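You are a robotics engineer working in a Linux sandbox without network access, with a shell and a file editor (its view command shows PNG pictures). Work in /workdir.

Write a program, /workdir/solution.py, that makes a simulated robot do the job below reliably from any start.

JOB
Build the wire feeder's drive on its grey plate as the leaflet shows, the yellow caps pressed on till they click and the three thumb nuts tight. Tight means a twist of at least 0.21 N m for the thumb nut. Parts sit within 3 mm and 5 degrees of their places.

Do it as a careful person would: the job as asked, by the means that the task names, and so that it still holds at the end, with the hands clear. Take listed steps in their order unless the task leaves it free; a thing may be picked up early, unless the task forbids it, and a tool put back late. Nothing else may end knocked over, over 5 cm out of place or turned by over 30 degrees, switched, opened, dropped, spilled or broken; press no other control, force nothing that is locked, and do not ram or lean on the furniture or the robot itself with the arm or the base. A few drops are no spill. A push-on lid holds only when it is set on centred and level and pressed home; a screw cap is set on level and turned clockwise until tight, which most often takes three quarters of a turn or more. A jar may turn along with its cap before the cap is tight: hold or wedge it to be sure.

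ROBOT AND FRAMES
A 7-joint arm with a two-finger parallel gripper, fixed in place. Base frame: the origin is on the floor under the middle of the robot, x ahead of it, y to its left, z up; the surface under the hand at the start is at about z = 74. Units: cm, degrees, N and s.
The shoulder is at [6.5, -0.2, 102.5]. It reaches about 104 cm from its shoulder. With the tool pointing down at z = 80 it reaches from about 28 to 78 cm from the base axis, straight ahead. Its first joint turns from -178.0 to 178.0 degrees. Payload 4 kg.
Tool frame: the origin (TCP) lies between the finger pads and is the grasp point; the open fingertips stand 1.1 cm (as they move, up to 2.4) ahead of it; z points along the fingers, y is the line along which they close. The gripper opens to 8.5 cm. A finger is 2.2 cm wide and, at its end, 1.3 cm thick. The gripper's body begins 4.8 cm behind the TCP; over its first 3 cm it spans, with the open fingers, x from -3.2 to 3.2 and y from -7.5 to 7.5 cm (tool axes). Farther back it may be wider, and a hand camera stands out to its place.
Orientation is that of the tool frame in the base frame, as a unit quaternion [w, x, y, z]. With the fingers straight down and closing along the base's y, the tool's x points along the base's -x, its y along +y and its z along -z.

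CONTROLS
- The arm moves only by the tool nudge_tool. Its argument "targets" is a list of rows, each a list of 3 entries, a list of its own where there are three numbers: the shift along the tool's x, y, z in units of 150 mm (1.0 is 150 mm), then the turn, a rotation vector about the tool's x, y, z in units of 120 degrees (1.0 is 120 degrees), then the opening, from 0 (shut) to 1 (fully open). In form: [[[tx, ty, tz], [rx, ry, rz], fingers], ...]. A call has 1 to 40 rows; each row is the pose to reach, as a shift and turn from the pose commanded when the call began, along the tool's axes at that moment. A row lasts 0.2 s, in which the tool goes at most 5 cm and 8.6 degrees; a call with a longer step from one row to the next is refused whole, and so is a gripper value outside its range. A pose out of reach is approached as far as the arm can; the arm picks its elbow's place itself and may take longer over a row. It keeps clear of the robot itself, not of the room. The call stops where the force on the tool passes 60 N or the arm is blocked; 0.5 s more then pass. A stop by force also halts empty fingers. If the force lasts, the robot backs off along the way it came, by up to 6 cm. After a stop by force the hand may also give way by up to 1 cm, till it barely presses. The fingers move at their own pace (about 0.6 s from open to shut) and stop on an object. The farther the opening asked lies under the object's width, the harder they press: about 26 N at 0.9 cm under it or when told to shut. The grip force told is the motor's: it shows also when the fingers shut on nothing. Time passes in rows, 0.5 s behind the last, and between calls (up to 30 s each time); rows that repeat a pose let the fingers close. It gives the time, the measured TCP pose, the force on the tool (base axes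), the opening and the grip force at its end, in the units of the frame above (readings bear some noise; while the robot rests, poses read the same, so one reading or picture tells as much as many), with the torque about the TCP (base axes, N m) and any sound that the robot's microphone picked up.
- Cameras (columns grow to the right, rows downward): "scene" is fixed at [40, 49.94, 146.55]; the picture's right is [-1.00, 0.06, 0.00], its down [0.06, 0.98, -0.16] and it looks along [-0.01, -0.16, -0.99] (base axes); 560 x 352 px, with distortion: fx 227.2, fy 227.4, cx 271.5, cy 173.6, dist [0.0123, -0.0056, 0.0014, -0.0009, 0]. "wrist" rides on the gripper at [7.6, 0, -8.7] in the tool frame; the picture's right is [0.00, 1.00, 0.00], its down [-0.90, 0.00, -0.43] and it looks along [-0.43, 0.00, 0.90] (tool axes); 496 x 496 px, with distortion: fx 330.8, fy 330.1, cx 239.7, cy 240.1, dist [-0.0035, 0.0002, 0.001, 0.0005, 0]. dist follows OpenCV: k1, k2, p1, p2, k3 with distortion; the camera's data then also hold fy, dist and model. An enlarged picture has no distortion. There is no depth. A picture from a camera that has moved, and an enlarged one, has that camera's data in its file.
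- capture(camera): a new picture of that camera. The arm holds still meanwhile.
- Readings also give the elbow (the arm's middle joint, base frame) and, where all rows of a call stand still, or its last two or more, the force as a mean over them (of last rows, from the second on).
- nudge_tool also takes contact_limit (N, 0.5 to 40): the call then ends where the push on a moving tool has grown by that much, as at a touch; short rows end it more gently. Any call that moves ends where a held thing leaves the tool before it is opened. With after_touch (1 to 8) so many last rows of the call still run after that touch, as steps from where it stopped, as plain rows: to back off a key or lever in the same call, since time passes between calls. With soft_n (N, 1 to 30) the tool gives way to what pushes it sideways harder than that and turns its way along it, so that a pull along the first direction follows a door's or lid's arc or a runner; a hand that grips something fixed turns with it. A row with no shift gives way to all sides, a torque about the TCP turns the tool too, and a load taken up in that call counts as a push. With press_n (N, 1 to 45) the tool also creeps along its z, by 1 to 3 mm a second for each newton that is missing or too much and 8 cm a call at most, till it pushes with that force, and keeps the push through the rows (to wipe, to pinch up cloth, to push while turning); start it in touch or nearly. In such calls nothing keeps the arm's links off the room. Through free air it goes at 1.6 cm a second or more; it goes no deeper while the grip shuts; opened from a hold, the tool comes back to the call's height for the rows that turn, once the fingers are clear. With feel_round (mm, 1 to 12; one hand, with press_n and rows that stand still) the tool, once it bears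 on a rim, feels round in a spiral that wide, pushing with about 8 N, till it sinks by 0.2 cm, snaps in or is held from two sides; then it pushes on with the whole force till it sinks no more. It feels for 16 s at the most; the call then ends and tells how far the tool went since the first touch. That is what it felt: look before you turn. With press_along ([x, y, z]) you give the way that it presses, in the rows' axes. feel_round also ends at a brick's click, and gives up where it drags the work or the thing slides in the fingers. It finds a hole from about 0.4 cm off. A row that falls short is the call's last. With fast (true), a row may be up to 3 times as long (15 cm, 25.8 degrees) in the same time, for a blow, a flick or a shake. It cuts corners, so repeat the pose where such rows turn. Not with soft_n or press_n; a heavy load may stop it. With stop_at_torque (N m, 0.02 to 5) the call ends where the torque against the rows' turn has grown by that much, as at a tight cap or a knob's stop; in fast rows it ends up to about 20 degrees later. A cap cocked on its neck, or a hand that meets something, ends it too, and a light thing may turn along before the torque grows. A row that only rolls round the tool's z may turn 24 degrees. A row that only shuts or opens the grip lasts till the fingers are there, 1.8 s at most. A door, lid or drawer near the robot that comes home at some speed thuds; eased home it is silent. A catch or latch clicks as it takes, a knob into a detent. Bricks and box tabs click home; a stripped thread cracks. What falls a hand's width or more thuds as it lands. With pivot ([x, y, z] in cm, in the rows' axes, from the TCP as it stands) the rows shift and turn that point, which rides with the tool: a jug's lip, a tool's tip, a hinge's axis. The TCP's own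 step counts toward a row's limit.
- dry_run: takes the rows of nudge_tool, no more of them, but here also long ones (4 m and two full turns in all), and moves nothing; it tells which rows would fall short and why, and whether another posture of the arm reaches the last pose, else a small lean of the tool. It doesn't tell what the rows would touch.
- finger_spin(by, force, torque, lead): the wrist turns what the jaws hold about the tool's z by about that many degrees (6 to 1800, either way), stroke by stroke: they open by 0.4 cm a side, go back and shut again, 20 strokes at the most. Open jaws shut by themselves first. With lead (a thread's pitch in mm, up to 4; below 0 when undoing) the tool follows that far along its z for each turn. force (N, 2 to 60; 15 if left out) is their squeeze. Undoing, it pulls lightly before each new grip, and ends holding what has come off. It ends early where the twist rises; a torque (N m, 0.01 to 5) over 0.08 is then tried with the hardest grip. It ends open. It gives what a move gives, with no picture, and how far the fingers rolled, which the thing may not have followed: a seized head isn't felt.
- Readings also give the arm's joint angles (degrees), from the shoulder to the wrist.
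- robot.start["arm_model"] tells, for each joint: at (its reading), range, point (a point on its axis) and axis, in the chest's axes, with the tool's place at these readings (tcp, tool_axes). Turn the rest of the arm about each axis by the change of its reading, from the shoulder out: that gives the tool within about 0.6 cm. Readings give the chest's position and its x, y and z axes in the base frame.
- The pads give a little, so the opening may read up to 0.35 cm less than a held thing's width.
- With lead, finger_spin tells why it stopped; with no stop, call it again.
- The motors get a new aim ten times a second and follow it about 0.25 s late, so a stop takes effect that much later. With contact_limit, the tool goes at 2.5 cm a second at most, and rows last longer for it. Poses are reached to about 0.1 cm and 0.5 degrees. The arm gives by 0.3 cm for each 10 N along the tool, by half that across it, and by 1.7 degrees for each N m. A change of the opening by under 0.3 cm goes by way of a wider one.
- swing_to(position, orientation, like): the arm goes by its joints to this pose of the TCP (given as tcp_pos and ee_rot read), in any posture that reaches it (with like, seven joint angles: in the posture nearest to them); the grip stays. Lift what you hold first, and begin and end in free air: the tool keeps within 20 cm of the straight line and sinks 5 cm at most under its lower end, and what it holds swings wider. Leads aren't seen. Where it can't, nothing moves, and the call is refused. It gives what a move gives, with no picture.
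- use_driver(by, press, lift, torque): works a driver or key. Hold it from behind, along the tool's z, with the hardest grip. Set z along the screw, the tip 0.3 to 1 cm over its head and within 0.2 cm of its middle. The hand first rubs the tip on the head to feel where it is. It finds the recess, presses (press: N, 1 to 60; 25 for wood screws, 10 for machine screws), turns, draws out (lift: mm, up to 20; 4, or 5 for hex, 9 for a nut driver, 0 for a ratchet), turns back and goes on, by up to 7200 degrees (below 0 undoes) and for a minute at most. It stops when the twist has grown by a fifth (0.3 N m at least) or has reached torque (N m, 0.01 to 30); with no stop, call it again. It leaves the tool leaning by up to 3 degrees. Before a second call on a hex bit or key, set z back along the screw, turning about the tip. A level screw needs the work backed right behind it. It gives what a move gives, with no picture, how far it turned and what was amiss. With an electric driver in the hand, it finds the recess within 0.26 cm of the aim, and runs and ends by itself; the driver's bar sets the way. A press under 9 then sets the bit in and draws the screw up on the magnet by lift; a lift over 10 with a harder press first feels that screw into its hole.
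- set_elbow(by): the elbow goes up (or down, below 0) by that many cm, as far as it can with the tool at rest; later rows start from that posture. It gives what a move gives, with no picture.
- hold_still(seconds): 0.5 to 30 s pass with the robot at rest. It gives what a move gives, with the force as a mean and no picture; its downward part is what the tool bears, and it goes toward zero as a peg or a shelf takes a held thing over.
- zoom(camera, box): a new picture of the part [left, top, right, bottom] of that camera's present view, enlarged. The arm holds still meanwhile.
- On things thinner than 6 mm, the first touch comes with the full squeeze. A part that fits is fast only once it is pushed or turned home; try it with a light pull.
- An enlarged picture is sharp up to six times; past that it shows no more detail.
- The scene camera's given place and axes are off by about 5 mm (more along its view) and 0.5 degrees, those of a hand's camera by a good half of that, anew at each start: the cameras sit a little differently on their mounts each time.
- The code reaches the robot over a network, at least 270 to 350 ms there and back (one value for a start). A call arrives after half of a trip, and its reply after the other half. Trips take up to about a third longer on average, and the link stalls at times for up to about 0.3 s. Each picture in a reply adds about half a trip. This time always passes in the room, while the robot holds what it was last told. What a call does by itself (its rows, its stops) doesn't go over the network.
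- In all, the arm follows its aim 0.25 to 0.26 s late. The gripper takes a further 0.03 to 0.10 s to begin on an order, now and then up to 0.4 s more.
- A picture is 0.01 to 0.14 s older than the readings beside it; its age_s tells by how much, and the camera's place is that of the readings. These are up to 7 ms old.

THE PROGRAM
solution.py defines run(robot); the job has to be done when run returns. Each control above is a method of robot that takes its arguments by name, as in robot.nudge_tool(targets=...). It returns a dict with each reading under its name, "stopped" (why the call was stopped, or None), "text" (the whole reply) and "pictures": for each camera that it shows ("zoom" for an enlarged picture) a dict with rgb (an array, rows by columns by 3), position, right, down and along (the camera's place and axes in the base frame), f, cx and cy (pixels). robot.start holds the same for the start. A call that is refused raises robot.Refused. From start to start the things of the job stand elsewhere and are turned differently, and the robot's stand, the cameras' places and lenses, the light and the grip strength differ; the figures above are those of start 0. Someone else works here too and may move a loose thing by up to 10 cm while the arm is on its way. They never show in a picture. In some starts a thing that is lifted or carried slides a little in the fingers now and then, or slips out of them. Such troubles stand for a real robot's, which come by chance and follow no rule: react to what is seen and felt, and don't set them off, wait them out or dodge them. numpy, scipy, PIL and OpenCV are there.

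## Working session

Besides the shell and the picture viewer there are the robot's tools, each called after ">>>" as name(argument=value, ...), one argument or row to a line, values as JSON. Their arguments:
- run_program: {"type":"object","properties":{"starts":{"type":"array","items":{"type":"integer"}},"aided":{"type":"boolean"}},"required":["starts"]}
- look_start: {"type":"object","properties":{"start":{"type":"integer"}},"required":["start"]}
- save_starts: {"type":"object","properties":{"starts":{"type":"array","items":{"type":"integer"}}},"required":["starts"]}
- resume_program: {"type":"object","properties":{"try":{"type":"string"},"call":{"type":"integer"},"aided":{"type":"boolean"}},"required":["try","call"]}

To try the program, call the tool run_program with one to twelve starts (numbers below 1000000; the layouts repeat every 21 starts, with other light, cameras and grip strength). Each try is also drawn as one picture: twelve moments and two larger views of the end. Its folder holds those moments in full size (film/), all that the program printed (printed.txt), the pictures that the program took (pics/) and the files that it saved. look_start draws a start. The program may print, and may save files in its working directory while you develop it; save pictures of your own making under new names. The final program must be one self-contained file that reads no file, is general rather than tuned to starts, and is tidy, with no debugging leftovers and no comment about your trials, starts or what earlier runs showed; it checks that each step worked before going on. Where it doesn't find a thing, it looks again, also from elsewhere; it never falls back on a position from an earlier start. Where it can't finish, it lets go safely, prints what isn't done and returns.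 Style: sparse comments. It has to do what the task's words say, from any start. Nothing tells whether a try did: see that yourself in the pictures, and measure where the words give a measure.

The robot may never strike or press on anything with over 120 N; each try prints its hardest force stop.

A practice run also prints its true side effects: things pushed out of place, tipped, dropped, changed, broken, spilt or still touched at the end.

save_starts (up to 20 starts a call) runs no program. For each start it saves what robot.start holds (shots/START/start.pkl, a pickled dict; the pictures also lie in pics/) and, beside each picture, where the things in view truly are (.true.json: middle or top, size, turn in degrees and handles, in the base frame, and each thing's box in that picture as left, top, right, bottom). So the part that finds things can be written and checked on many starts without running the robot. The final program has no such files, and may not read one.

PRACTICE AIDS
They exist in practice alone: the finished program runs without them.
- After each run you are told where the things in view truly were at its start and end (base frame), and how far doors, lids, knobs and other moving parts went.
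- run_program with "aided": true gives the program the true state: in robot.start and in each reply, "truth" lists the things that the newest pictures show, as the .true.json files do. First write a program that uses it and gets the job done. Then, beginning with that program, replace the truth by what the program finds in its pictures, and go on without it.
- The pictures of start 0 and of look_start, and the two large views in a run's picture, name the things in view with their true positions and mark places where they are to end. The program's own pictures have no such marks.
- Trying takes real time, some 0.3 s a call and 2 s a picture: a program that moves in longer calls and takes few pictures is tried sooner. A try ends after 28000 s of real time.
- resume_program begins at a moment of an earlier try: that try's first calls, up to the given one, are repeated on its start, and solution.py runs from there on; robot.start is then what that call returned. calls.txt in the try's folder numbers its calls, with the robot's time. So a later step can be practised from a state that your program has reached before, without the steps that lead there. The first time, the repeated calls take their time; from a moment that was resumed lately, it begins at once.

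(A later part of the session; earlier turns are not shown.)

>>> run_program(
  starts=[20,43,46,48,49,51,53,58,60,62,63,64],
)

```text
start 20: the program ran to its end; ended at 1628 s after 704 calls; force stops 0; side effects: none; picture: runs/031_start20/film.png
truly, at the start (base frame, cm): brass pinion middle [51.9, 0.0, 75.3], turned 132.0 degrees; drive gear middle [63.7, -22.9, 75.0], turned -75.0 degrees; grooved drive roll middle [63.1, 10.8, 75.0], turned 26.0 degrees; drive gear middle [77.1, -16.7, 75.0], turned -77.0 degrees; grooved drive roll middle [68.6, -10.3, 75.0], turned 172.0 degrees; inlet guide middle [55.2, -37.8, 76.0], turned 173.0 degrees; centre guide middle [56.0, -10.1, 76.0], turned -106.0 degrees; outlet guide middle [74.9, -5.2, 76.0], turned -89.0 degrees; pressure arm middle [39.3, -72.2, 76.5], turned 146.0 degrees; pressure roll middle [9.0, -41.1, 75.0], turned -20.0 degrees; tension lever middle [16.2, -49.0, 75.1], turned 166.0 degrees; pressure arm middle [-1.2, -57.4, 76.5], turned -83.0 degrees; pressure roll middle [31.9, -51.3, 75.0], turned -70.0 degrees; tension lever middle [22.4, -37.0, 75.1], turned 148.0 degrees; pivot bridge middle [28.5, -42.2, 74.5], turned -152.0 degrees; retaining cap middle [34.2, -16.0, 74.8], turned 161.0 degrees
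truly, at the end (base frame, cm): brass pinion middle [38.3, -22.0, 82.3], turned 172.0 degrees; drive gear middle [42.2, -20.3, 82.0], turned -35.0 degrees; grooved drive roll middle [36.5, -25.9, 84.0], turned 56.0 degrees; drive gear middle [36.5, -25.9, 82.0], turned -37.0 degrees; grooved drive roll middle [42.1, -20.3, 84.0], turned -128.0 degrees; inlet guide middle [46.6, -18.8, 83.0], turned -135.0 degrees; centre guide middle [40.8, -24.5, 83.0], turned 45.0 degrees; outlet guide middle [34.9, -30.5, 83.0], turned -134.0 degrees; pressure arm middle [47.4, -23.5, 83.5], turned -134.0 degrees; pressure roll middle [39.3, -28.7, 84.0], turned 25.0 degrees; tension lever middle [39.4, -35.5, 82.1], turned -135.0 degrees; pressure arm middle [39.8, -31.1, 83.5], turned -135.0 degrees; pressure roll middle [44.9, -23.0, 84.0], turned -55.0 degrees; tension lever middle [51.8, -23.1, 82.1], turned -135.0 degrees; pivot bridge middle [45.1, -28.9, 83.3], turned 45.0 degrees; retaining cap middle [45.0, -23.0, 85.8], turned 12.0 degrees
A thumb nut is tight at 0.32 N m.
A thumb nut is tight at 0.39 N m.
A thumb nut is tight at 0.31 N m.
The drive is built: all parts are seated, both caps have clicked and the three nuts are tight.

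start 43: the program ran to its end; ended at 1819 s after 771 calls; force stops 0; side effects: none; picture: runs/031_start43/film.png
truly, at the start (base frame, cm): brass pinion middle [32.0, 61.3, 75.3], turned -55.0 degrees; drive gear middle [23.2, 74.8, 75.0], turned -12.0 degrees; grooved drive roll middle [24.3, 31.6, 75.0], turned 129.0 degrees; drive gear middle [13.7, 62.4, 75.0], turned 142.0 degrees; grooved drive roll middle [17.7, 50.5, 75.0], turned 38.0 degrees; inlet guide middle [32.6, 71.6, 76.0], turned -13.0 degrees; centre guide middle [-5.8, 64.0, 76.0], turned 141.0 degrees; outlet guide middle [24.2, 55.4, 76.0], turned -12.0 degrees; pressure arm middle [50.0, 16.2, 76.5], turned -65.0 degrees; pressure roll middle [30.3, 28.0, 75.0], turned 113.0 degrees; tension lever middle [75.7, 8.0, 75.1], turned -39.0 degrees; pressure arm middle [63.0, 11.6, 76.5], turned -172.0 degrees; pressure roll middle [47.0, 6.0, 75.0], turned 153.0 degrees; tension lever middle [60.3, 30.4, 75.1], turned 75.0 degrees; pivot bridge middle [72.6, 22.0, 74.5], turned -18.0 degrees; retaining cap middle [72.7, 32.8, 74.8], turned 33.0 degrees
truly, at the end (base frame, cm): brass pinion middle [32.7, 34.8, 82.3], turned 2.0 degrees; drive gear middle [36.6, 33.0, 82.0], turned -20.0 degrees; grooved drive roll middle [30.9, 38.6, 84.0], turned -166.0 degrees; drive gear middle [30.9, 38.6, 82.0], turned 167.0 degrees; grooved drive roll middle [36.5, 32.9, 84.0], turned 93.0 degrees; inlet guide middle [29.4, 43.1, 83.0], turned -45.0 degrees; centre guide middle [35.2, 37.2, 83.0], turned 135.0 degrees; outlet guide middle [41.1, 31.3, 83.0], turned -45.0 degrees; pressure arm middle [34.1, 43.9, 83.5], turned -45.0 degrees; pressure roll middle [33.6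, 41.4, 84.0], turned -52.0 degrees; tension lever middle [46.2, 35.8, 82.1], turned -45.0 degrees; pressure arm middle [41.7, 36.3, 83.5], turned -45.0 degrees; pressure roll middle [39.3, 35.8, 84.0], turned 180.0 degrees; tension lever middle [33.8, 48.3, 82.1], turned -46.0 degrees; pivot bridge middle [39.5, 41.7, 83.3], turned -45.0 degrees; retaining cap middle [39.3, 35.7, 85.8], turned 48.0 degrees
Setback: the fingers missed the gear.
Setback: the gear slipped out of the fingers.
Setback: the bridge slipped out of the fingers.
Setback: the arm didn't get there.
A thumb nut is tight at 0.34 N m.
A thumb nut is tight at 0.33 N m.
A thumb nut is tight at 0.33 N m.
The drive is built: all parts are seated, both caps have clicked and the three nuts are tight.

start 46: the program ran to its end; ended at 1707 s after 754 calls; force stops 0; side effects: none; picture: runs/031_start46/film.png
truly, at the start (base frame, cm): brass pinion middle [28.7, 55.0, 75.3], turned -11.0 degrees; drive gear middle [14.5, 76.6, 75.0], turned 129.0 degrees; grooved drive roll middle [34.5, 59.1, 75.0], turned -68.0 degrees; drive gear middle [26.8, 66.7, 75.0], turned 176.0 degrees; grooved drive roll middle [10.6, 56.7, 75.0], turned -27.0 degrees; inlet guide middle [27.0, 33.4, 76.0], turned -21.0 degrees; centre guide middle [29.5, 76.7, 76.0], turned -69.0 degrees; outlet guide middle [3.3, 68.8, 76.0], turned -17.0 degrees; pressure arm middle [53.7, 8.9, 76.5], turned 57.0 degrees; pressure roll middle [49.8, 17.5, 75.0], turned 14.0 degrees; tension lever middle [64.4, 31.9, 75.1], turned 36.0 degrees; pressure arm middle [32.5, 25.1, 76.5], turned -39.0 degrees; pressure roll middle [62.5, 4.6, 75.0], turned 33.0 degrees; tension lever middle [66.5, -5.1, 75.1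], turned 122.0 degrees; pivot bridge middle [66.5, 18.2, 74.5], turned 128.0 degrees; retaining cap middle [82.1, 23.6, 74.8], turned -4.0 degrees
truly, at the end (base frame, cm): brass pinion middle [36.1, 31.2, 82.3], turned -126.0 degrees; drive gear middle [40.1, 29.4, 82.0], turned 21.0 degrees; grooved drive roll middle [34.4, 35.1, 84.0], turned 7.0 degrees; drive gear middle [34.4, 35.1, 82.0], turned -138.0 degrees; grooved drive roll middle [40.1, 29.4, 84.0], turned 12.0 degrees; inlet guide middle [32.8, 39.5, 83.0], turned -45.0 degrees; centre guide middle [38.6, 33.7, 83.0], turned -45.0 degrees; outlet guide middle [44.6, 27.8, 83.0], turned -45.0 degrees; pressure arm middle [37.7, 40.3, 83.5], turned -45.0 degrees; pressure roll middle [37.1, 37.8, 84.0], turned 44.0 degrees; tension lever middle [37.3, 44.7, 82.1], turned -45.0 degrees; pressure arm middle [45.2, 32.8, 83.5], turned -45.0 degrees; pressure roll middle [42.8, 32.2, 84.0], turned 78.0 degrees; tension lever middle [49.6, 32.2, 82.1], turned -45.0 degrees; pivot bridge middle [43.1, 38.0, 83.3], turned -46.0 degrees; retaining cap middle [42.8, 32.2, 85.8], turned -24.0 degrees
A thumb nut is tight at 0.35 N m.
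A thumb nut is tight at 0.32 N m.
A thumb nut is tight at 0.38 N m.
The drive is built: all parts are seated, both caps have clicked and the three nuts are tight.

start 48: the program ran to its end; ended at 1814 s after 786 calls; force stops 0; side effects: none; picture: runs/031_start48/film.png
truly, at the start (base frame, cm): brass pinion middle [32.1, 32.4, 75.3], turned -60.0 degrees; drive gear middle [9.5, 75.5, 75.0], turned 124.0 degrees; grooved drive roll middle [47.6, 52.4, 75.0], turned 173.0 degrees; drive gear middle [15.2, 51.9, 75.0], turned -61.0 degrees; grooved drive roll middle [21.9, 70.5, 75.0], turned 103.0 degrees; inlet guide middle [33.1, 63.4, 76.0], turned -140.0 degrees; centre guide middle [21.0, 58.0, 76.0], turned 115.0 degrees; outlet guide middle [-2.2, 66.4, 76.0], turned 119.0 degrees; pressure arm middle [49.1, 26.0, 76.5], turned 88.0 degrees; pressure roll middle [83.9, 21.4, 75.0], turned -77.0 degrees; tension lever middle [62.7, 28.1, 75.1], turned 65.0 degrees; pressure arm middle [58.3, 17.8, 76.5], turned 142.0 degrees; pressure roll middle [75.2, 7.8, 75.0], turned -178.0 degrees; tension lever middle [70.1, 19.2, 75.1], turned -104.0 degrees; pivot bridge middle [67.7, 42.1, 74.5], turned -116.0 degrees; retaining cap middle [74.4, 48.0, 74.8], turned -71.0 degrees
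truly, at the end (base frame, cm): brass pinion middle [36.2, 38.3, 82.3], turned 25.0 degrees; drive gear middle [40.1, 36.5, 82.0], turned 84.0 degrees; grooved drive roll middle [34.4, 42.2, 84.0], turned 73.0 degrees; drive gear middle [34.4, 42.2, 82.0], turned -16.0 degrees; grooved drive roll middle [40.0, 36.5, 84.0], turned -22.0 degrees; inlet guide middle [32.9, 46.6, 83.0], turned -45.0 degrees; centre guide middle [38.6, 40.8, 83.0], turned -45.0 degrees; outlet guide middle [44.6, 34.9, 83.0], turned -45.0 degrees; pressure arm middle [37.7, 47.4, 83.5], turned -45.0 degrees; pressure roll middle [37.1, 44.9, 84.0], turned -91.0 degrees; tension lever middle [37.3, 51.8, 82.1], turned -45.0 degrees; pressure arm middle [45.3, 39.8, 83.5], turned -45.0 degrees; pressure roll middle [42.8, 39.3, 84.0], turned -129.0 degrees; tension lever middle [49.7, 39.4, 82.1], turned -44.0 degrees; pivot bridge middle [43.0, 45.1, 83.3], turned -45.0 degrees; retaining cap middle [42.8, 39.3, 85.8], turned -11.0 degrees
Setback: the fingers missed the pressure roll.
A thumb nut is tight at 0.32 N m.
A thumb nut is tight at 0.34 N m.
A thumb nut is tight at 0.33 N m.
The drive is built: all parts are seated, both caps have clicked and the three nuts are tight.

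start 49: the program ran to its end; ended at 2085 s after 889 calls; force stops 0; side effects: none; picture: runs/031_start49/film.png
truly, at the start (base frame, cm): brass pinion middle [41.2, 52.6, 75.3], turned -155.0 degrees; drive gear middle [3.8, 80.0, 75.0], turned -5.0 degrees; grooved drive roll middle [27.7, 87.6, 75.0], turned -170.0 degrees; drive gear middle [0.6, 58.8, 75.0], turned 167.0 degrees; grooved drive roll middle [8.1, 47.9, 75.0], turned 31.0 degrees; inlet guide middle [29.8, 24.1, 76.0], turned -167.0 degrees; centre guide middle [-6.5, 71.0, 76.0], turned -81.0 degrees; outlet guide middle [15.8, 67.5, 76.0], turned -68.0 degrees; pressure arm middle [44.4, 20.7, 76.5], turned -34.0 degrees; pressure roll middle [23.5, 34.5, 75.0], turned -161.0 degrees; tension lever middle [59.3, 34.4, 75.1], turned -54.0 degrees; pressure arm middle [79.1, 14.5, 76.5], turned -17.0 degrees; pressure roll middle [56.4, 21.0, 75.0], turned -180.0 degrees; tension lever middle [60.4, 9.9, 75.1], turned -129.0 degrees; pivot bridge middle [51.6, 38.2, 74.5], turned 176.0 degrees; retaining cap middle [55.6, 42.3, 74.8], turned -175.0 degrees
truly, at the end (base frame, cm): brass pinion middle [29.1, 38.3, 82.3], turned -68.0 degrees; drive gear middle [33.0, 36.5, 82.0], turned -70.0 degrees; grooved drive roll middle [33.0, 36.5, 84.0], turned 54.0 degrees; drive gear middle [27.4, 42.2, 82.0], turned -141.0 degrees; grooved drive roll middle [27.4, 42.1, 84.0], turned 81.0 degrees; inlet guide middle [25.9, 46.6, 83.0], turned -45.0 degrees; centre guide middle [31.6, 40.8, 83.0], turned -45.0 degrees; outlet guide middle [37.5, 34.9, 83.0], turned -45.0 degrees; pressure arm middle [30.6, 47.4, 83.5], turned -45.0 degrees; pressure roll middle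 [30.1, 44.9, 84.0], turned 31.0 degrees; tension lever middle [30.1, 51.8, 82.1], turned -45.0 degrees; pressure arm middle [38.2, 39.8, 83.5], turned -45.0 degrees; pressure roll middle [35.8, 39.3, 84.0], turned -164.0 degrees; tension lever middle [42.6, 39.4, 82.1], turned -45.0 degrees; pivot bridge middle [36.0, 45.1, 83.3], turned -45.0 degrees; retaining cap middle [30.1, 45.0, 85.8], turned -160.0 degrees
Setback: the gear slipped out of the fingers.
Setback: the gear slipped out of the fingers.
Setback: the gear slipped out of the fingers.
Setback: the drive roll slipped out of the fingers.
Setback: the pressure roll slipped out of the fingers.
A thumb nut is tight at 0.32 N m.
A thumb nut is tight at 0.37 N m.
Setback: the nut slipped out of the fingers.
A thumb nut is tight at 0.32 N m.
The drive is built: all parts are seated, both caps have clicked and the three nuts are tight.

start 51: the program ran to its end; ended at 1729 s after 754 calls; force stops 0; side effects: none; picture: runs/031_start51/film.png
truly, at the start (base frame, cm): brass pinion middle [29.2, 45.6, 75.3], turned 108.0 degrees; drive gear middle [33.5, 57.1, 75.0], turned 151.0 degrees; grooved drive roll middle [52.8, 50.4, 75.0], turned 100.0 degrees; drive gear middle [25.2, 54.6, 75.0], turned 52.0 degrees; grooved drive roll middle [30.5, 66.6, 75.0], turned 76.0 degrees; inlet guide middle [33.9, 84.0, 76.0], turned 40.0 degrees; centre guide middle [4.8, 61.8, 76.0], turned -160.0 degrees; outlet guide middle [13.4, 68.9, 76.0], turned -22.0 degrees; pressure arm middle [63.5, 21.0, 76.5], turned -49.0 degrees; pressure roll middle [56.6, 14.3, 75.0], turned 31.0 degrees; tension lever middle [49.7, 17.1, 75.1], turned -64.0 degrees; pressure arm middle [73.4, 3.0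, 76.5], turned -40.0 degrees; pressure roll middle [79.5, 40.5, 75.0], turned 33.0 degrees; tension lever middle [62.9, 39.0, 75.1], turned 19.0 degrees; pivot bridge middle [56.4, 29.7, 74.5], turned -140.0 degrees; retaining cap middle [37.3, 30.4, 74.8], turned 13.0 degrees
truly, at the end (base frame, cm): brass pinion middle [39.7, 34.7, 82.3], turned 108.0 degrees; drive gear middle [38.0, 38.7, 82.0], turned -150.0 degrees; grooved drive roll middle [37.9, 38.7, 84.0], turned 15.0 degrees; drive gear middle [43.6, 32.9, 82.0], turned -48.0 degrees; grooved drive roll middle [43.6, 33.0, 84.0], turned -47.0 degrees; inlet guide middle [36.4, 43.1, 83.0], turned -45.0 degrees; centre guide middle [42.2, 37.3, 83.0], turned -45.0 degrees; outlet guide middle [48.2, 31.3, 83.0], turned -46.0 degrees; pressure arm middle [41.3, 43.9, 83.5], turned -45.0 degrees; pressure roll middle [40.7, 41.5, 84.0], turned 76.0 degrees; tension lever middle [53.2, 35.8, 82.1], turned -45.0 degrees; pressure arm middle [48.7, 36.3, 83.5], turned -46.0 degrees; pressure roll middle [46.3, 35.8, 84.0], turned 0.0 degrees; tension lever middle [40.8, 48.3, 82.1], turned -45.0 degrees; pivot bridge middle [46.6, 41.6, 83.3], turned -45.0 degrees; retaining cap middle [40.7, 41.5, 85.8], turned 18.0 degrees
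A thumb nut is tight at 0.32 N m.
A thumb nut is tight at 0.36 N m.
A thumb nut is tight at 0.32 N m.
The drive is built: all parts are seated, both caps have clicked and the three nuts are tight.

start 53: the program ran to its end; ended at 1526 s after 688 calls; force stops 0; side effects: none; picture: runs/031_start53/film.png
truly, at the start (base frame, cm): brass pinion middle [20.1, 38.7, 75.3], turned -60.0 degrees; drive gear middle [32.6, 21.6, 75.0], turned 69.0 degrees; grooved drive roll middle [1.8, 59.5, 75.0], turned 176.0 degrees; drive gear middle [18.7, 74.5, 75.0], turned -152.0 degrees; grooved drive roll middle [11.3, 46.3, 75.0], turned -45.0 degrees; inlet guide middle [28.6, 44.3, 76.0], turned 10.0 degrees; centre guide middle [27.2, 50.8, 76.0], turned 22.0 degrees; outlet guide middle [29.2, 58.8, 76.0], turned -83.0 degrees; pressure arm middle [78.9, 3.4, 76.5], turned 87.0 degrees; pressure roll middle [51.4, 41.5, 75.0], turned -113.0 degrees; tension lever middle [58.1, 28.0, 75.1], turned -158.0 degrees; pressure arm middle [63.7, -2.5, 76.5], turned -45.0 degrees; pressure roll middle [58.2, 38.0, 75.0], turned 78.0 degrees; tension lever middle [52.5, 10.7, 75.1], turned -109.0 degrees; pivot bridge middle [70.1, 15.6, 74.5], turned 97.0 degrees; retaining cap middle [59.7, 13.6, 74.8], turned 2.0 degrees
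truly, at the end (base frame, cm): brass pinion middle [36.1, 31.2, 82.3], turned 30.0 degrees; drive gear middle [34.4, 35.1, 82.0], turned 168.0 degrees; grooved drive roll middle [40.1, 29.4, 84.0], turned -144.0 degrees; drive gear middle [40.1, 29.4, 82.0], turned 108.0 degrees; grooved drive roll middle [34.4, 35.1, 84.0], turned -180.0 degrees; inlet guide middle [32.9, 39.5, 83.0], turned -45.0 degrees; centre guide middle [38.7, 33.7, 83.0], turned 135.0 degrees; outlet guide middle [44.7, 27.8, 83.0], turned -45.0 degrees; pressure arm middle [37.7, 40.3, 83.5], turned -45.0 degrees; pressure roll middle [37.1, 37.9, 84.0], turned -98.0 degrees; tension lever middle [37.2, 44.7, 82.1], turned -45.0 degrees; pressure arm middle [45.2, 32.7, 83.5], turned -45.0 degrees; pressure roll middle [42.8, 32.2, 84.0], turned 92.0 degrees; tension lever middle [49.7, 32.2, 82.1], turned -45.0 degrees; pivot bridge middle [43.0, 38.1, 83.3], turned 135.0 degrees; retaining cap middle [42.8, 32.2, 85.8], turned 27.0 degrees
A thumb nut is tight at 0.31 N m.
A thumb nut is tight at 0.34 N m.
A thumb nut is tight at 0.34 N m.
The drive is built: all parts are seated, both caps have clicked and the three nuts are tight.

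start 58: the program ran to its end; ended at 1876 s after 795 calls; force stops 0; side effects: none; picture: runs/031_start58/film.png
truly, at the start (base frame, cm): brass pinion middle [22.8, 33.0, 75.3], turned -144.0 degrees; drive gear middle [37.8, 81.9, 75.0], turned -141.0 degrees; grooved drive roll middle [4.6, 75.2, 75.0], turned -46.0 degrees; drive gear middle [10.3, 59.9, 75.0], turned -164.0 degrees; grooved drive roll middle [19.4, 64.1, 75.0], turned 166.0 degrees; inlet guide middle [30.2, 51.0, 76.0], turned -118.0 degrees; centre guide middle [-3.7, 61.4, 76.0], turned -6.0 degrees; outlet guide middle [20.6, 47.7, 76.0], turned -123.0 degrees; pressure arm middle [50.4, 22.7, 76.5], turned 122.0 degrees; pressure roll middle [63.7, 4.3, 75.0], turned 125.0 degrees; tension lever middle [80.6, 26.8, 75.1], turned 168.0 degrees; pressure arm middle [49.0, 9.2, 76.5], turned -54.0 degrees; pressure roll middle [67.7, 17.5, 75.0], turned -9.0 degrees; tension lever middle [61.8, 30.0, 75.1], turned 98.0 degrees; pivot bridge middle [55.9, 35.5, 74.5], turned -122.0 degrees; retaining cap middle [71.5, 34.2, 74.8], turned 164.0 degrees
truly, at the end (base frame, cm): brass pinion middle [32.7, 34.8, 82.3], turned 117.0 degrees; drive gear middle [36.5, 32.9, 82.0], turned -145.0 degrees; grooved drive roll middle [36.5, 33.0, 84.0], turned -1.0 degrees; drive gear middle [30.9, 38.6, 82.0], turned -119.0 degrees; grooved drive roll middle [30.9, 38.7, 84.0], turned -134.0 degrees; inlet guide middle [29.3, 43.0, 83.0], turned -45.0 degrees; centre guide middle [35.1, 37.2, 83.0], turned -45.0 degrees; outlet guide middle [41.1, 31.3, 83.0], turned -45.0 degrees; pressure arm middle [34.2, 43.9, 83.5], turned -45.0 degrees; pressure roll middle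 [39.2, 35.8, 84.0], turned 170.0 degrees; tension lever middle [46.1, 35.8, 82.1], turned -45.0 degrees; pressure arm middle [41.7, 36.3, 83.5], turned -45.0 degrees; pressure roll middle [33.7, 41.4, 84.0], turned 21.0 degrees; tension lever middle [33.7, 48.2, 82.1], turned -45.0 degrees; pivot bridge middle [39.5, 41.6, 83.3], turned -45.0 degrees; retaining cap middle [39.2, 35.8, 85.8], turned 179.0 degrees
Setback: the fingers missed the gear.
A thumb nut is tight at 0.33 N m.
A thumb nut is tight at 0.34 N m.
A thumb nut is tight at 0.33 N m.
The drive is built: all parts are seated, both caps have clicked and the three nuts are tight.

start 60: the program ran to its end; ended at 1704 s after 724 calls; force stops 0; side effects: none; picture: runs/031_start60/film.png
truly, at the start (base frame, cm): brass pinion middle [20.8, 48.0, 75.3], turned -42.0 degrees; drive gear middle [11.3, 64.5, 75.0], turned 111.0 degrees; grooved drive roll middle [24.1, 35.4, 75.0], turned -23.0 degrees; drive gear middle [22.6, 69.8, 75.0], turned 103.0 degrees; grooved drive roll middle [4.7, 55.5, 75.0], turned 173.0 degrees; inlet guide middle [26.5, 75.5, 76.0], turned 161.0 degrees; centre guide middle [19.2, 57.7, 76.0], turned 77.0 degrees; outlet guide middle [39.6, 66.0, 76.0], turned 23.0 degrees; pressure arm middle [51.8, 21.4, 76.5], turned -27.0 degrees; pressure roll middle [40.0, 18.1, 75.0], turned -165.0 degrees; tension lever middle [29.8, 27.1, 75.1], turned 63.0 degrees; pressure arm middle [61.9, 7.7, 76.5], turned 13.0 degrees; pressure roll middle [75.5, 18.2, 75.0], turned -73.0 degrees; tension lever middle [57.6, 36.0, 75.1], turned -4.0 degrees; pivot bridge middle [67.3, 25.5, 74.5], turned -121.0 degrees; retaining cap middle [70.7, 3.5,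 74.8], turned 129.0 degrees
truly, at the end (base frame, cm): brass pinion middle [32.6, 34.8, 82.3], turned -2.0 degrees; drive gear middle [36.5, 32.9, 82.0], turned 130.0 degrees; grooved drive roll middle [30.9, 38.6, 84.0], turned 66.0 degrees; drive gear middle [30.9, 38.6, 82.0], turned 138.0 degrees; grooved drive roll middle [36.5, 33.0, 84.0], turned 33.0 degrees; inlet guide middle [29.4, 43.0, 83.0], turned -45.0 degrees; centre guide middle [35.2, 37.2, 83.0], turned 135.0 degrees; outlet guide middle [41.1, 31.3, 83.0], turned -45.0 degrees; pressure arm middle [34.1, 43.9, 83.5], turned -45.0 degrees; pressure roll middle [33.6, 41.4, 84.0], turned -165.0 degrees; tension lever middle [46.2, 35.9, 82.1], turned -45.0 degrees; pressure arm middle [41.7, 36.3, 83.5], turned -45.0 degrees; pressure roll middle [39.2, 35.7, 84.0], turned -43.0 degrees; tension lever middle [33.7, 48.3, 82.1], turned -45.0 degrees; pivot bridge middle [39.5, 41.6, 83.3], turned -45.0 degrees; retaining cap middle [39.3, 35.7, 85.8], turned 175.0 degrees
Setback: the fingers missed the gear.
A thumb nut is tight at 0.31 N m.
A thumb nut is tight at 0.31 N m.
A thumb nut is tight at 0.42 N m.
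The drive is built: all parts are seated, both caps have clicked and the three nuts are tight.

start 62: the program ran to its end; ended at 1804 s after 764 calls; force stops 0; side effects: none; picture: runs/031_start62/film.png
truly, at the start (base frame, cm): brass pinion middle [51.9, 0.0, 75.3], turned 132.0 degrees; drive gear middle [63.7, -22.9, 75.0], turned -75.0 degrees; grooved drive roll middle [63.1, 10.7, 75.0], turned 26.0 degrees; drive gear middle [77.1, -16.7, 75.0], turned -77.0 degrees; grooved drive roll middle [68.6, -10.3, 75.0], turned 172.0 degrees; inlet guide middle [55.2, -37.8, 76.0], turned 173.0 degrees; centre guide middle [56.0, -10.1, 76.0], turned -106.0 degrees; outlet guide middle [74.9, -5.2, 76.0], turned -89.0 degrees; pressure arm middle [39.3, -72.2, 76.5], turned 146.0 degrees; pressure roll middle [8.9, -41.1, 75.0], turned -20.0 degrees; tension lever middle [16.1, -49.0, 75.1], turned 166.0 degrees; pressure arm middle [-1.2, -57.4, 76.5], turned -83.0 degrees; pressure roll middle [31.9, -51.3, 75.0], turned -70.0 degrees; tension lever middle [22.4, -37.0, 75.1], turned 148.0 degrees; pivot bridge middle [28.5, -42.2, 74.5], turned -152.0 degrees; retaining cap middle [34.2, -16.0, 74.8], turned 161.0 degrees
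truly, at the end (base frame, cm): brass pinion middle [38.3, -22.0, 82.3], turned 179.0 degrees; drive gear middle [42.2, -20.3, 82.0], turned -30.0 degrees; grooved drive roll middle [36.5, -25.9, 84.0], turned -129.0 degrees; drive gear middle [36.5, -26.0, 82.0], turned -29.0 degrees; grooved drive roll middle [42.2, -20.3, 84.0], turned -123.0 degrees; inlet guide middle [46.6, -18.8, 83.0], turned -135.0 degrees; centre guide middle [40.8, -24.5, 83.0], turned -135.0 degrees; outlet guide middle [34.9, -30.4, 83.0], turned -135.0 degrees; pressure arm middle [47.4, -23.6, 83.5], turned -135.0 degrees; pressure roll middle [39.3, -28.7, 84.0], turned 29.0 degrees; tension lever middle [39.3, -35.5, 82.1], turned -135.0 degrees; pressure arm middle [39.8, -31.1, 83.5], turned -135.0 degrees; pressure roll middle [45.0, -23.0, 84.0], turned -55.0 degrees; tension lever middle [51.8, -23.1, 82.1], turned -135.0 degrees; pivot bridge middle [45.2, -29.0, 83.3], turned 45.0 degrees; retaining cap middle [45.0, -23.1, 85.8], turned 13.0 degrees
Setback: the gear slipped out of the fingers.
Setback: the gear slipped out of the fingers.
A thumb nut is tight at 0.33 N m.
A thumb nut is tight at 0.32 N m.
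A thumb nut is tight at 0.33 N m.
The drive is built: all parts are seated, both caps have clicked and the three nuts are tight.

start 63: the program ran to its end; ended at 1812 s after 752 calls; force stops 0; side effects: none; picture: runs/031_start63/film.png
truly, at the start (base frame, cm): brass pinion middle [18.0, 46.4, 75.3], turned 135.0 degrees; drive gear middle [18.4, 30.6, 75.0], turned -48.0 degrees; grooved drive roll middle [15.3, 52.5, 75.0], turned 62.0 degrees; drive gear middle [12.1, 63.9, 75.0], turned 81.0 degrees; grooved drive roll middle [2.5, 49.1, 75.0], turned 180.0 degrees; inlet guide middle [57.7, 32.3, 76.0], turned 118.0 degrees; centre guide middle [3.4, 60.6, 76.0], turned -34.0 degrees; outlet guide middle [7.8, 71.5, 76.0], turned 44.0 degrees; pressure arm middle [45.5, 15.6, 76.5], turned 175.0 degrees; pressure roll middle [28.0, 25.3, 75.0], turned 148.0 degrees; tension lever middle [34.0, 52.8, 75.1], turned 76.0 degrees; pressure arm middle [76.0, 12.0, 76.5], turned 43.0 degrees; pressure roll middle [45.2, 42.7, 75.0], turned 158.0 degrees; tension lever middle [63.6, 30.1, 75.1], turned 139.0 degrees; pivot bridge middle [56.7, -2.1, 74.5], turned 3.0 degrees; retaining cap middle [59.6, 17.6, 74.8], turned 67.0 degrees
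truly, at the end (base frame, cm): brass pinion middle [29.1, 31.2, 82.3], turned -165.0 degrees; drive gear middle [27.4, 35.1, 82.0], turned 12.0 degrees; grooved drive roll middle [27.3, 35.1, 84.0], turned -54.0 degrees; drive gear middle [33.0, 29.5, 82.0], turned 100.0 degrees; grooved drive roll middle [33.0, 29.5, 84.0], turned 40.0 degrees; inlet guide middle [25.8, 39.5, 83.0], turned -45.0 degrees; centre guide middle [31.6, 33.8, 83.0], turned -45.0 degrees; outlet guide middle [37.6, 27.8, 83.0], turned -45.0 degrees; pressure arm middle [30.6, 40.3, 83.5], turned -45.0 degrees; pressure roll middle [35.8, 32.2, 84.0], turned -17.0 degrees; tension lever middle [30.2, 44.7, 82.1], turned -45.0 degrees; pressure arm middle [38.2, 32.7, 83.5], turned -45.0 degrees; pressure roll middle [30.1, 37.8, 84.0], turned 174.0 degrees; tension lever middle [42.6, 32.3, 82.1], turned -45.0 degrees; pivot bridge middle [36.0, 38.1, 83.3], turned 135.0 degrees; retaining cap middle [35.8, 32.2, 85.8], turned 97.0 degrees
A thumb nut is tight at 0.34 N m.
Setback: the nut slipped out of the fingers.
A thumb nut is tight at 0.33 N m.
A thumb nut is tight at 0.33 N m.
The drive is built: all parts are seated, both caps have clicked and the three nuts are tight.

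start 64: the program ran to its end; ended at 1627 s after 734 calls; force stops 0; side effects: none; picture: runs/031_start64/film.png
truly, at the start (base frame, cm): brass pinion middle [32.0, 61.3, 75.3], turned -55.0 degrees; drive gear middle [23.2, 74.8, 75.0], turned -12.0 degrees; grooved drive roll middle [24.3, 31.6, 75.0], turned 129.0 degrees; drive gear middle [13.7, 62.4, 75.0], turned 142.0 degrees; grooved drive roll middle [17.7, 50.5, 75.0], turned 38.0 degrees; inlet guide middle [32.6, 71.6, 76.0], turned -13.0 degrees; centre guide middle [-5.8, 64.0, 76.0], turned 141.0 degrees; outlet guide middle [24.2, 55.4, 76.0], turned -12.0 degrees; pressure arm middle [50.0, 16.2, 76.5], turned -65.0 degrees; pressure roll middle [30.3, 28.0, 75.0], turned 113.0 degrees; tension lever middle [75.7, 8.0, 75.1], turned -39.0 degrees; pressure arm middle [63.0, 11.6, 76.5], turned -172.0 degrees; pressure roll middle [47.0, 6.0, 75.0], turned 153.0 degrees; tension lever middle [60.3, 30.4, 75.1], turned 75.0 degrees; pivot bridge middle [72.6, 22.0, 74.5], turned -18.0 degrees; retaining cap middle [72.7, 32.8, 74.8], turned 33.0 degrees
truly, at the end (base frame, cm): brass pinion middle [32.7, 34.7, 82.3], turned 0.0 degrees; drive gear middle [36.6, 33.0, 82.0], turned -7.0 degrees; grooved drive roll middle [30.8, 38.7, 84.0], turned 14.0 degrees; drive gear middle [30.8, 38.6, 82.0], turned 171.0 degrees; grooved drive roll middle [36.6, 33.0, 84.0], turned 72.0 degrees; inlet guide middle [29.4, 43.0, 83.0], turned -45.0 degrees; centre guide middle [35.1, 37.2, 83.0], turned 135.0 degrees; outlet guide middle [41.1, 31.4, 83.0], turned -45.0 degrees; pressure arm middle [34.1, 43.8, 83.5], turned -45.0 degrees; pressure roll middle [33.6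, 41.4, 84.0], turned -52.0 degrees; tension lever middle [46.1, 35.8, 82.1], turned -45.0 degrees; pressure arm middle [41.7, 36.3, 83.5], turned -45.0 degrees; pressure roll middle [39.3, 35.8, 84.0], turned -177.0 degrees; tension lever middle [33.7, 48.2, 82.1], turned -45.0 degrees; pivot bridge middle [39.6, 41.6, 83.3], turned 135.0 degrees; retaining cap middle [39.3, 35.8, 85.8], turned 47.0 degrees
Setback: the fingers missed the drive roll.
Setback: the drive roll slipped out of the fingers.
A thumb nut is tight at 0.35 N m.
A thumb nut is tight at 0.33 N m.
A thumb nut is tight at 0.40 N m.
The drive is built: all parts are seated, both caps have clicked and the three nuts are tight.
```

```bash
cd /workdir; ls runs/031_start43/pics | tail -3; ls runs/031_start43/film; python3 - <<'E'
import glob,cv2,numpy as np
ims=[]
for s in (20,43,46,48,49,51,53,58,60,62,63,64):
    f=sorted(glob.glob(f'/workdir/runs/031_start{s}/pics/*.png'),key=lambda p:int(p.split('/')[-1].split('_')[0]))[-1]
    im=cv2.resize(cv2.imread(f),(450,450),interpolation=cv2.INTER_AREA); im=(255*(im/255.)**0.7).astype(np.uint8)
    cv2.putText(im,str(s),(5,25),0,0.9,(0,255,255),2); ims.append(im)
cv2.imwrite('/workdir/tmp/ends.png',np.vstack([np.hstack(ims[i:i+4]) for i in (0,4,8)]))
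E
grep -v -E "zoom$|dry_run$|nudge_tool$" runs/031_start43/calls.txt | cut -c1-200 | head -40
```

```text
832_zoom.png
836_zoom.json
836_zoom.png
00_0s.png
01_53s.png
02_112s.png
03_165s.png
04_272s.png
05_422s.png
06_651s.png
07_848s.png
08_1055s.png
09_1235s.png
10_1525s.png
11_1819s.png
1 9.9 s swing_to
8 23.4 s set_elbow
159 339.9 s set_elbow
173 366.9 s set_elbow
198 419.8 s set_elbow
212 444.3 s set_elbow
221 470.3 s set_elbow
264 562.5 s set_elbow
362 804.9 s set_elbow
372 844.3 s set_elbow
407 929.2 s set_elbow
529 1210.0 s set_elbow
603 1407.1 s set_elbow
607 1414.4 s set_elbow
683 1608.0 s set_elbow
687 1616.4 s set_elbow
770 1817.8 s set_elbow
```

View /workdir/tmp/ends.png

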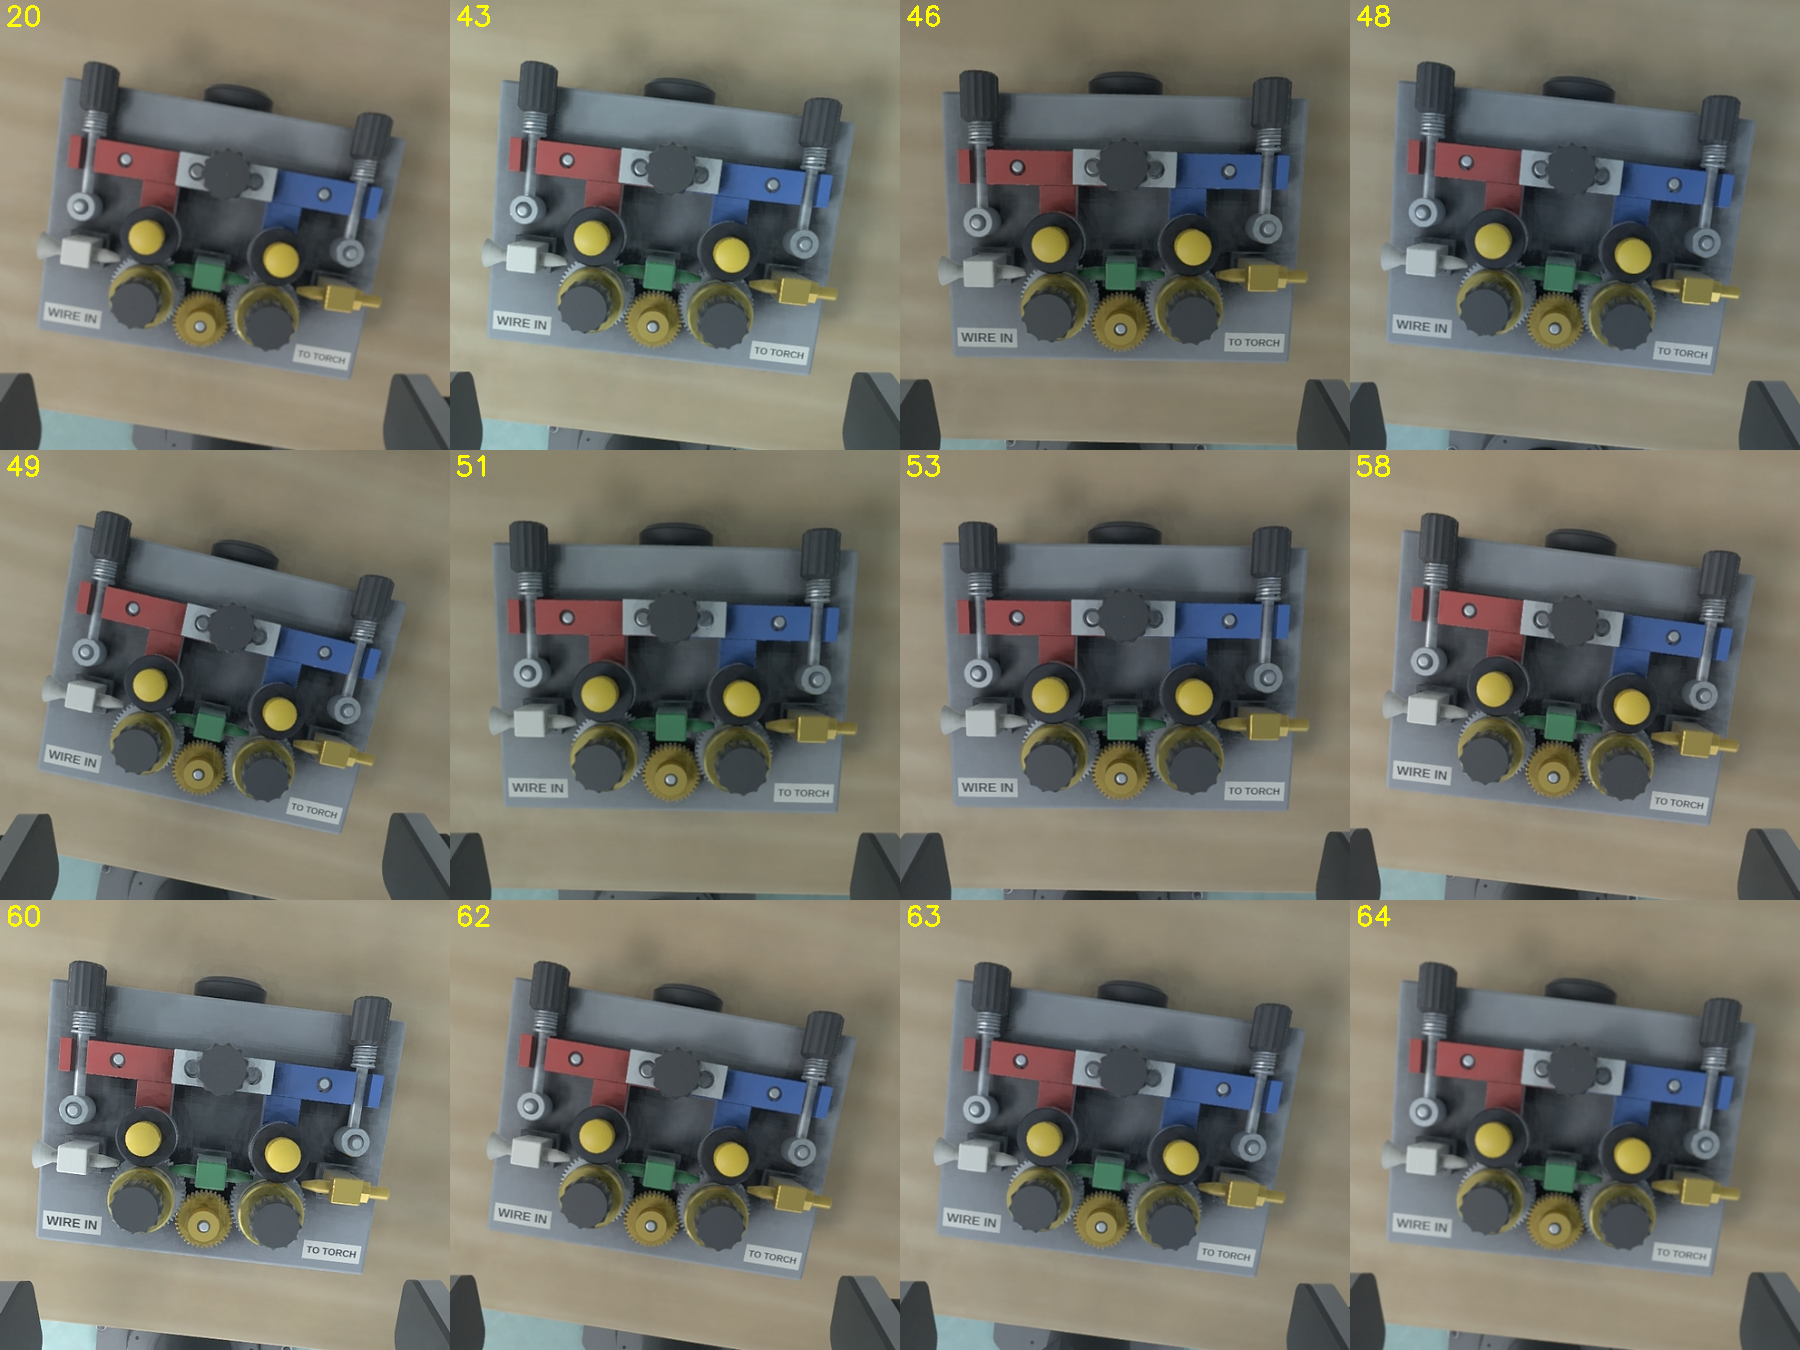

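```bash
cd /workdir && sed -n 338,412p runs/031_start43/calls.txt | awk '{printf "%s:%s:%s  ", $1,$2,substr($4,1,5)}'; echo; ls runs/031_start43/pics | grep png | awk -F_ '$1>365 && $1<450' | tr '\n' ' '; python3 - <<'E'
import glob,cv2,numpy as np
fs=[f for f in sorted(glob.glob('/workdir/runs/031_start43/pics/*.png')) if 368<int(f.split('/')[-1].split('_')[0])<445]
ims=[]
for f in fs[:24]:
    im=cv2.resize(cv2.imread(f),(280,280),interpolation=cv2.INTER_AREA); im=(255*(im/255.)**0.7).astype(np.uint8)
    cv2.putText(im,f.split('/')[-1][:3],(5,25),0,0.8,(0,255,255),2); ims.append(im)
ims+=[ims[0]*0]*(-len(ims)%6)
cv2.imwrite('/workdir/tmp/a.png',np.vstack([np.hstack(ims[i:i+6]) for i in range(0,len(ims),6)]))
E
```

```text
338:734.0:zoom  339:735.6:dry_r  340:740.3:nudge  341:740.7:zoom  342:742.4:nudge  343:747.7:nudge  344:749.4:nudge  345:749.8:zoom  346:751.9:nudge  347:760.0:dry_r  348:763.9:nudge  349:765.2:nudge  350:765.6:dry_r  351:769.0:nudge  352:769.4:dry_r  353:771.3:nudge  354:771.7:zoom  355:772.4:dry_r  356:775.3:nudge  357:775.7:zoom  358:776.4:zoom  359:795.2:dry_r  360:801.8:nudge  361:803.3:nudge  362:804.9:set_e  363:805.3:zoom  364:807.0:nudge  365:812.4:nudge  366:813.9:nudge  367:814.2:zoom  368:816.3:nudge  369:831.8:dry_r  370:837.6:nudge  371:842.1:nudge  372:844.3:set_e  373:845.7:nudge  374:846.1:zoom  375:848.1:nudge  376:848.4:zoom  377:852.0:nudge  378:853.5:nudge  379:855.5:nudge  380:855.9:zoom  381:856.6:dry_r  382:861.0:nudge  383:861.4:zoom  384:863.8:dry_r  385:870.6:nudge  386:871.0:zoom  387:872.6:nudge  388:877.9:nudge  389:879.5:nudge  390:879.9:zoom  391:882.1:nudge  392:897.9:dry_r  393:904.8:nudge  394:906.3:nudge  395:906.7:zoom  396:908.8:nudge  397:909.2:zoom  398:913.1:nudge  399:915.0:nudge  400:917.3:nudge  401:917.6:zoom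  402:918.2:dry_r  403:920.9:nudge  404:921.3:zoom  405:922.6:dry_r  406:927.7:nudge  407:929.2:set_e  408:929.6:zoom  409:931.3:nudge  410:936.5:nudge  411:938.2:nudge  412:938.6:zoom  
367_zoom.png 371_zoom.png 376_zoom.png 378_zoom.png 383_zoom.png 386_zoom.png 389_zoom.png 393_zoom.png 403_zoom.png 406_zoom.png 407_zoom.png 413_zoom.png 417_zoom.png 424_zoom.png 427_zoom.png 431_zoom.png 434_zoom.png 437_zoom.png 441_zoom.png 447_zoom.png 449_zoom.png 
```

View /workdir/tmp/a.png

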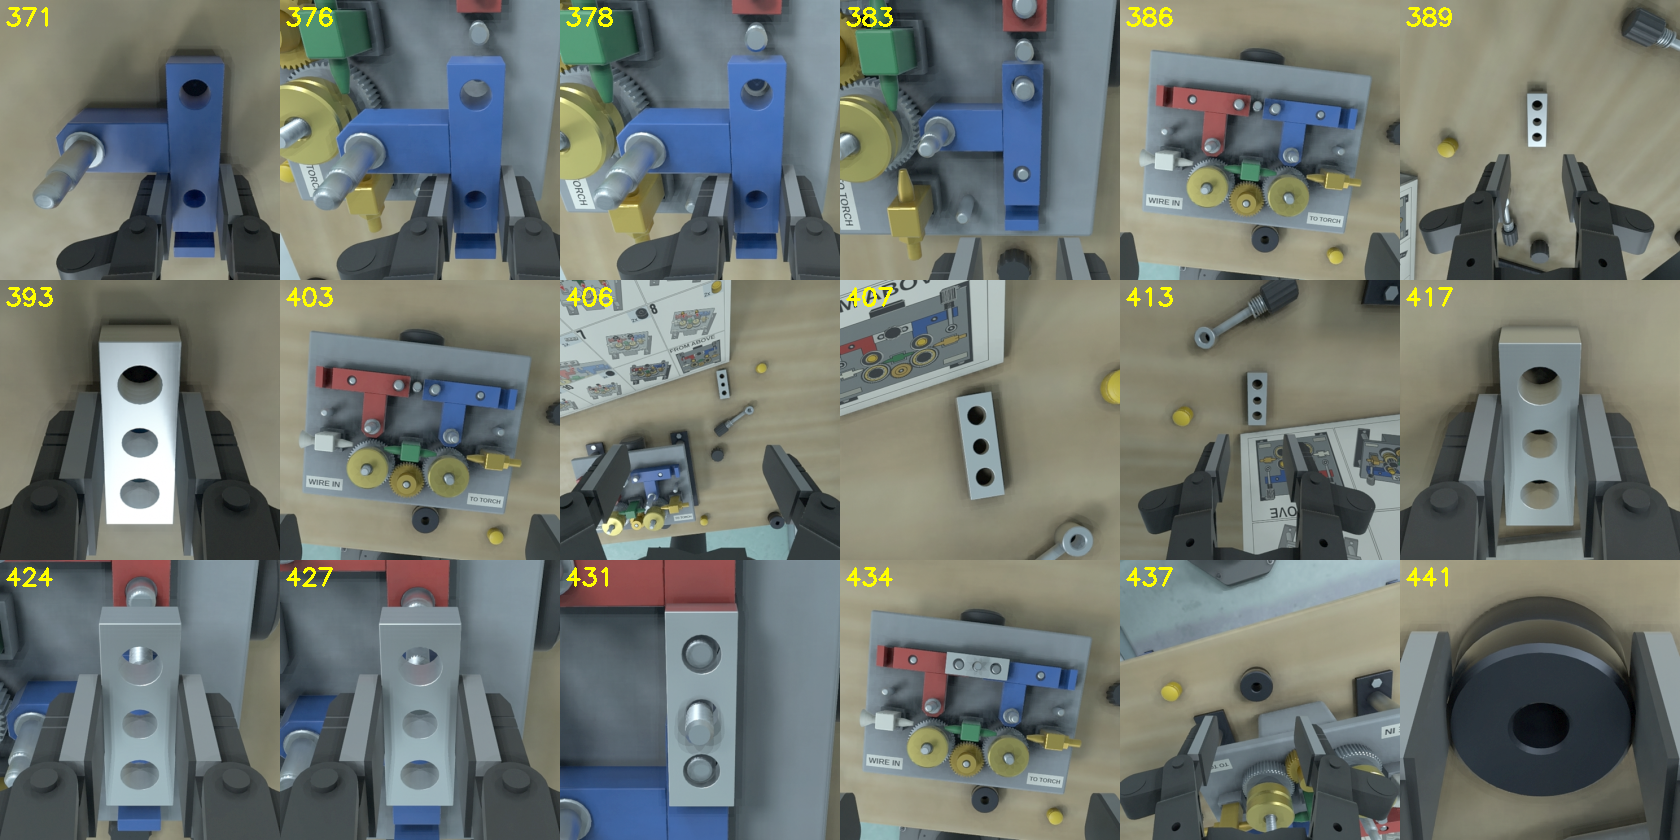

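```bash
cd /workdir && sed -n 412,575p runs/031_start43/calls.txt | awk '{printf "%s:%s:%s ", $1,int($2),substr($4,1,1)}'; echo; python3 - <<'E'
import glob,cv2,numpy as np
fs=[f for f in sorted(glob.glob('/workdir/runs/031_start43/pics/*.png')) if 445<int(f.split('/')[-1].split('_')[0])<600]
ims=[]
for f in fs[:48]:
    im=cv2.resize(cv2.imread(f),(200,200),interpolation=cv2.INTER_AREA); im=(255*(im/255.)**0.7).astype(np.uint8)
    cv2.putText(im,f.split('/')[-1][:3],(5,25),0,0.7,(0,255,255),2); ims.append(im)
ims+=[ims[0]*0]*(-len(ims)%8)
cv2.imwrite('/workdir/tmp/a.png',np.vstack([np.hstack(ims[i:i+8]) for i in range(0,len(ims),8)]))
E
```

```text
412:938:z 413:940:n 414:946:d 415:953:n 416:954:n 417:955:z 418:958:n 419:958:z 420:963:n 421:964:n 422:966:n 423:966:z 424:967:d 425:969:n 426:970:z 427:972:d 428:975:n 429:975:z 430:977:n 431:982:n 432:984:n 433:984:z 434:986:n 435:994:d 436:1000:n 437:1001:n 438:1002:z 439:1004:n 440:1004:z 441:1007:n 442:1008:n 443:1010:n 444:1011:z 445:1011:d 446:1014:n 447:1014:z 448:1017:d 449:1022:n 450:1022:z 451:1024:n 452:1029:n 453:1031:n 454:1032:n 455:1034:d 456:1035:d 457:1039:n 458:1040:z 459:1040:z 460:1043:n 461:1045:n 462:1047:n 463:1049:n 464:1050:d 465:1052:n 466:1052:z 467:1054:n 468:1059:n 469:1061:n 470:1061:z 471:1063:n 472:1072:d 473:1077:n 474:1079:n 475:1079:z 476:1081:n 477:1082:z 478:1084:n 479:1086:n 480:1088:n 481:1089:z 482:1089:d 483:1092:n 484:1092:z 485:1094:d 486:1102:n 487:1102:z 488:1104:n 489:1109:n 490:1111:n 491:1111:z 492:1113:n 493:1132:d 494:1139:n 495:1140:n 496:1141:z 497:1144:n 498:1145:z 499:1148:n 500:1150:n 501:1153:n 502:1153:z 503:1154:d 504:1156:n 505:1157:z 506:1159:d 507:1164:n 508:1164:z 509:1167:n 510:1172:n 511:1174:n 512:1174:z 513:1176:n 514:1179:d 515:1186:n 516:1188:n 517:1188:z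 518:1190:n 519:1191:z 520:1194:n 521:1196:n 522:1198:n 523:1198:z 524:1199:d 525:1202:n 526:1202:z 527:1204:d 528:1208:n 529:1210:s 530:1210:z 531:1212:n 532:1217:n 533:1218:n 534:1219:z 535:1221:n 536:1229:d 537:1234:n 538:1236:n 539:1236:z 540:1238:n 541:1238:z 542:1241:n 543:1244:n 544:1248:n 545:1250:n 546:1254:n 547:1256:n 548:1260:n 549:1262:n 550:1266:n 551:1268:n 552:1272:n 553:1274:n 554:1278:n 555:1281:n 556:1284:n 557:1286:n 558:1290:n 559:1292:n 560:1296:n 561:1298:n 562:1302:n 563:1304:n 564:1308:n 565:1311:n 566:1315:n 567:1317:n 568:1321:n 569:1323:n 570:1326:n 571:1328:n 572:1332:n 573:1334:n 574:1338:n 575:1340:n 
```

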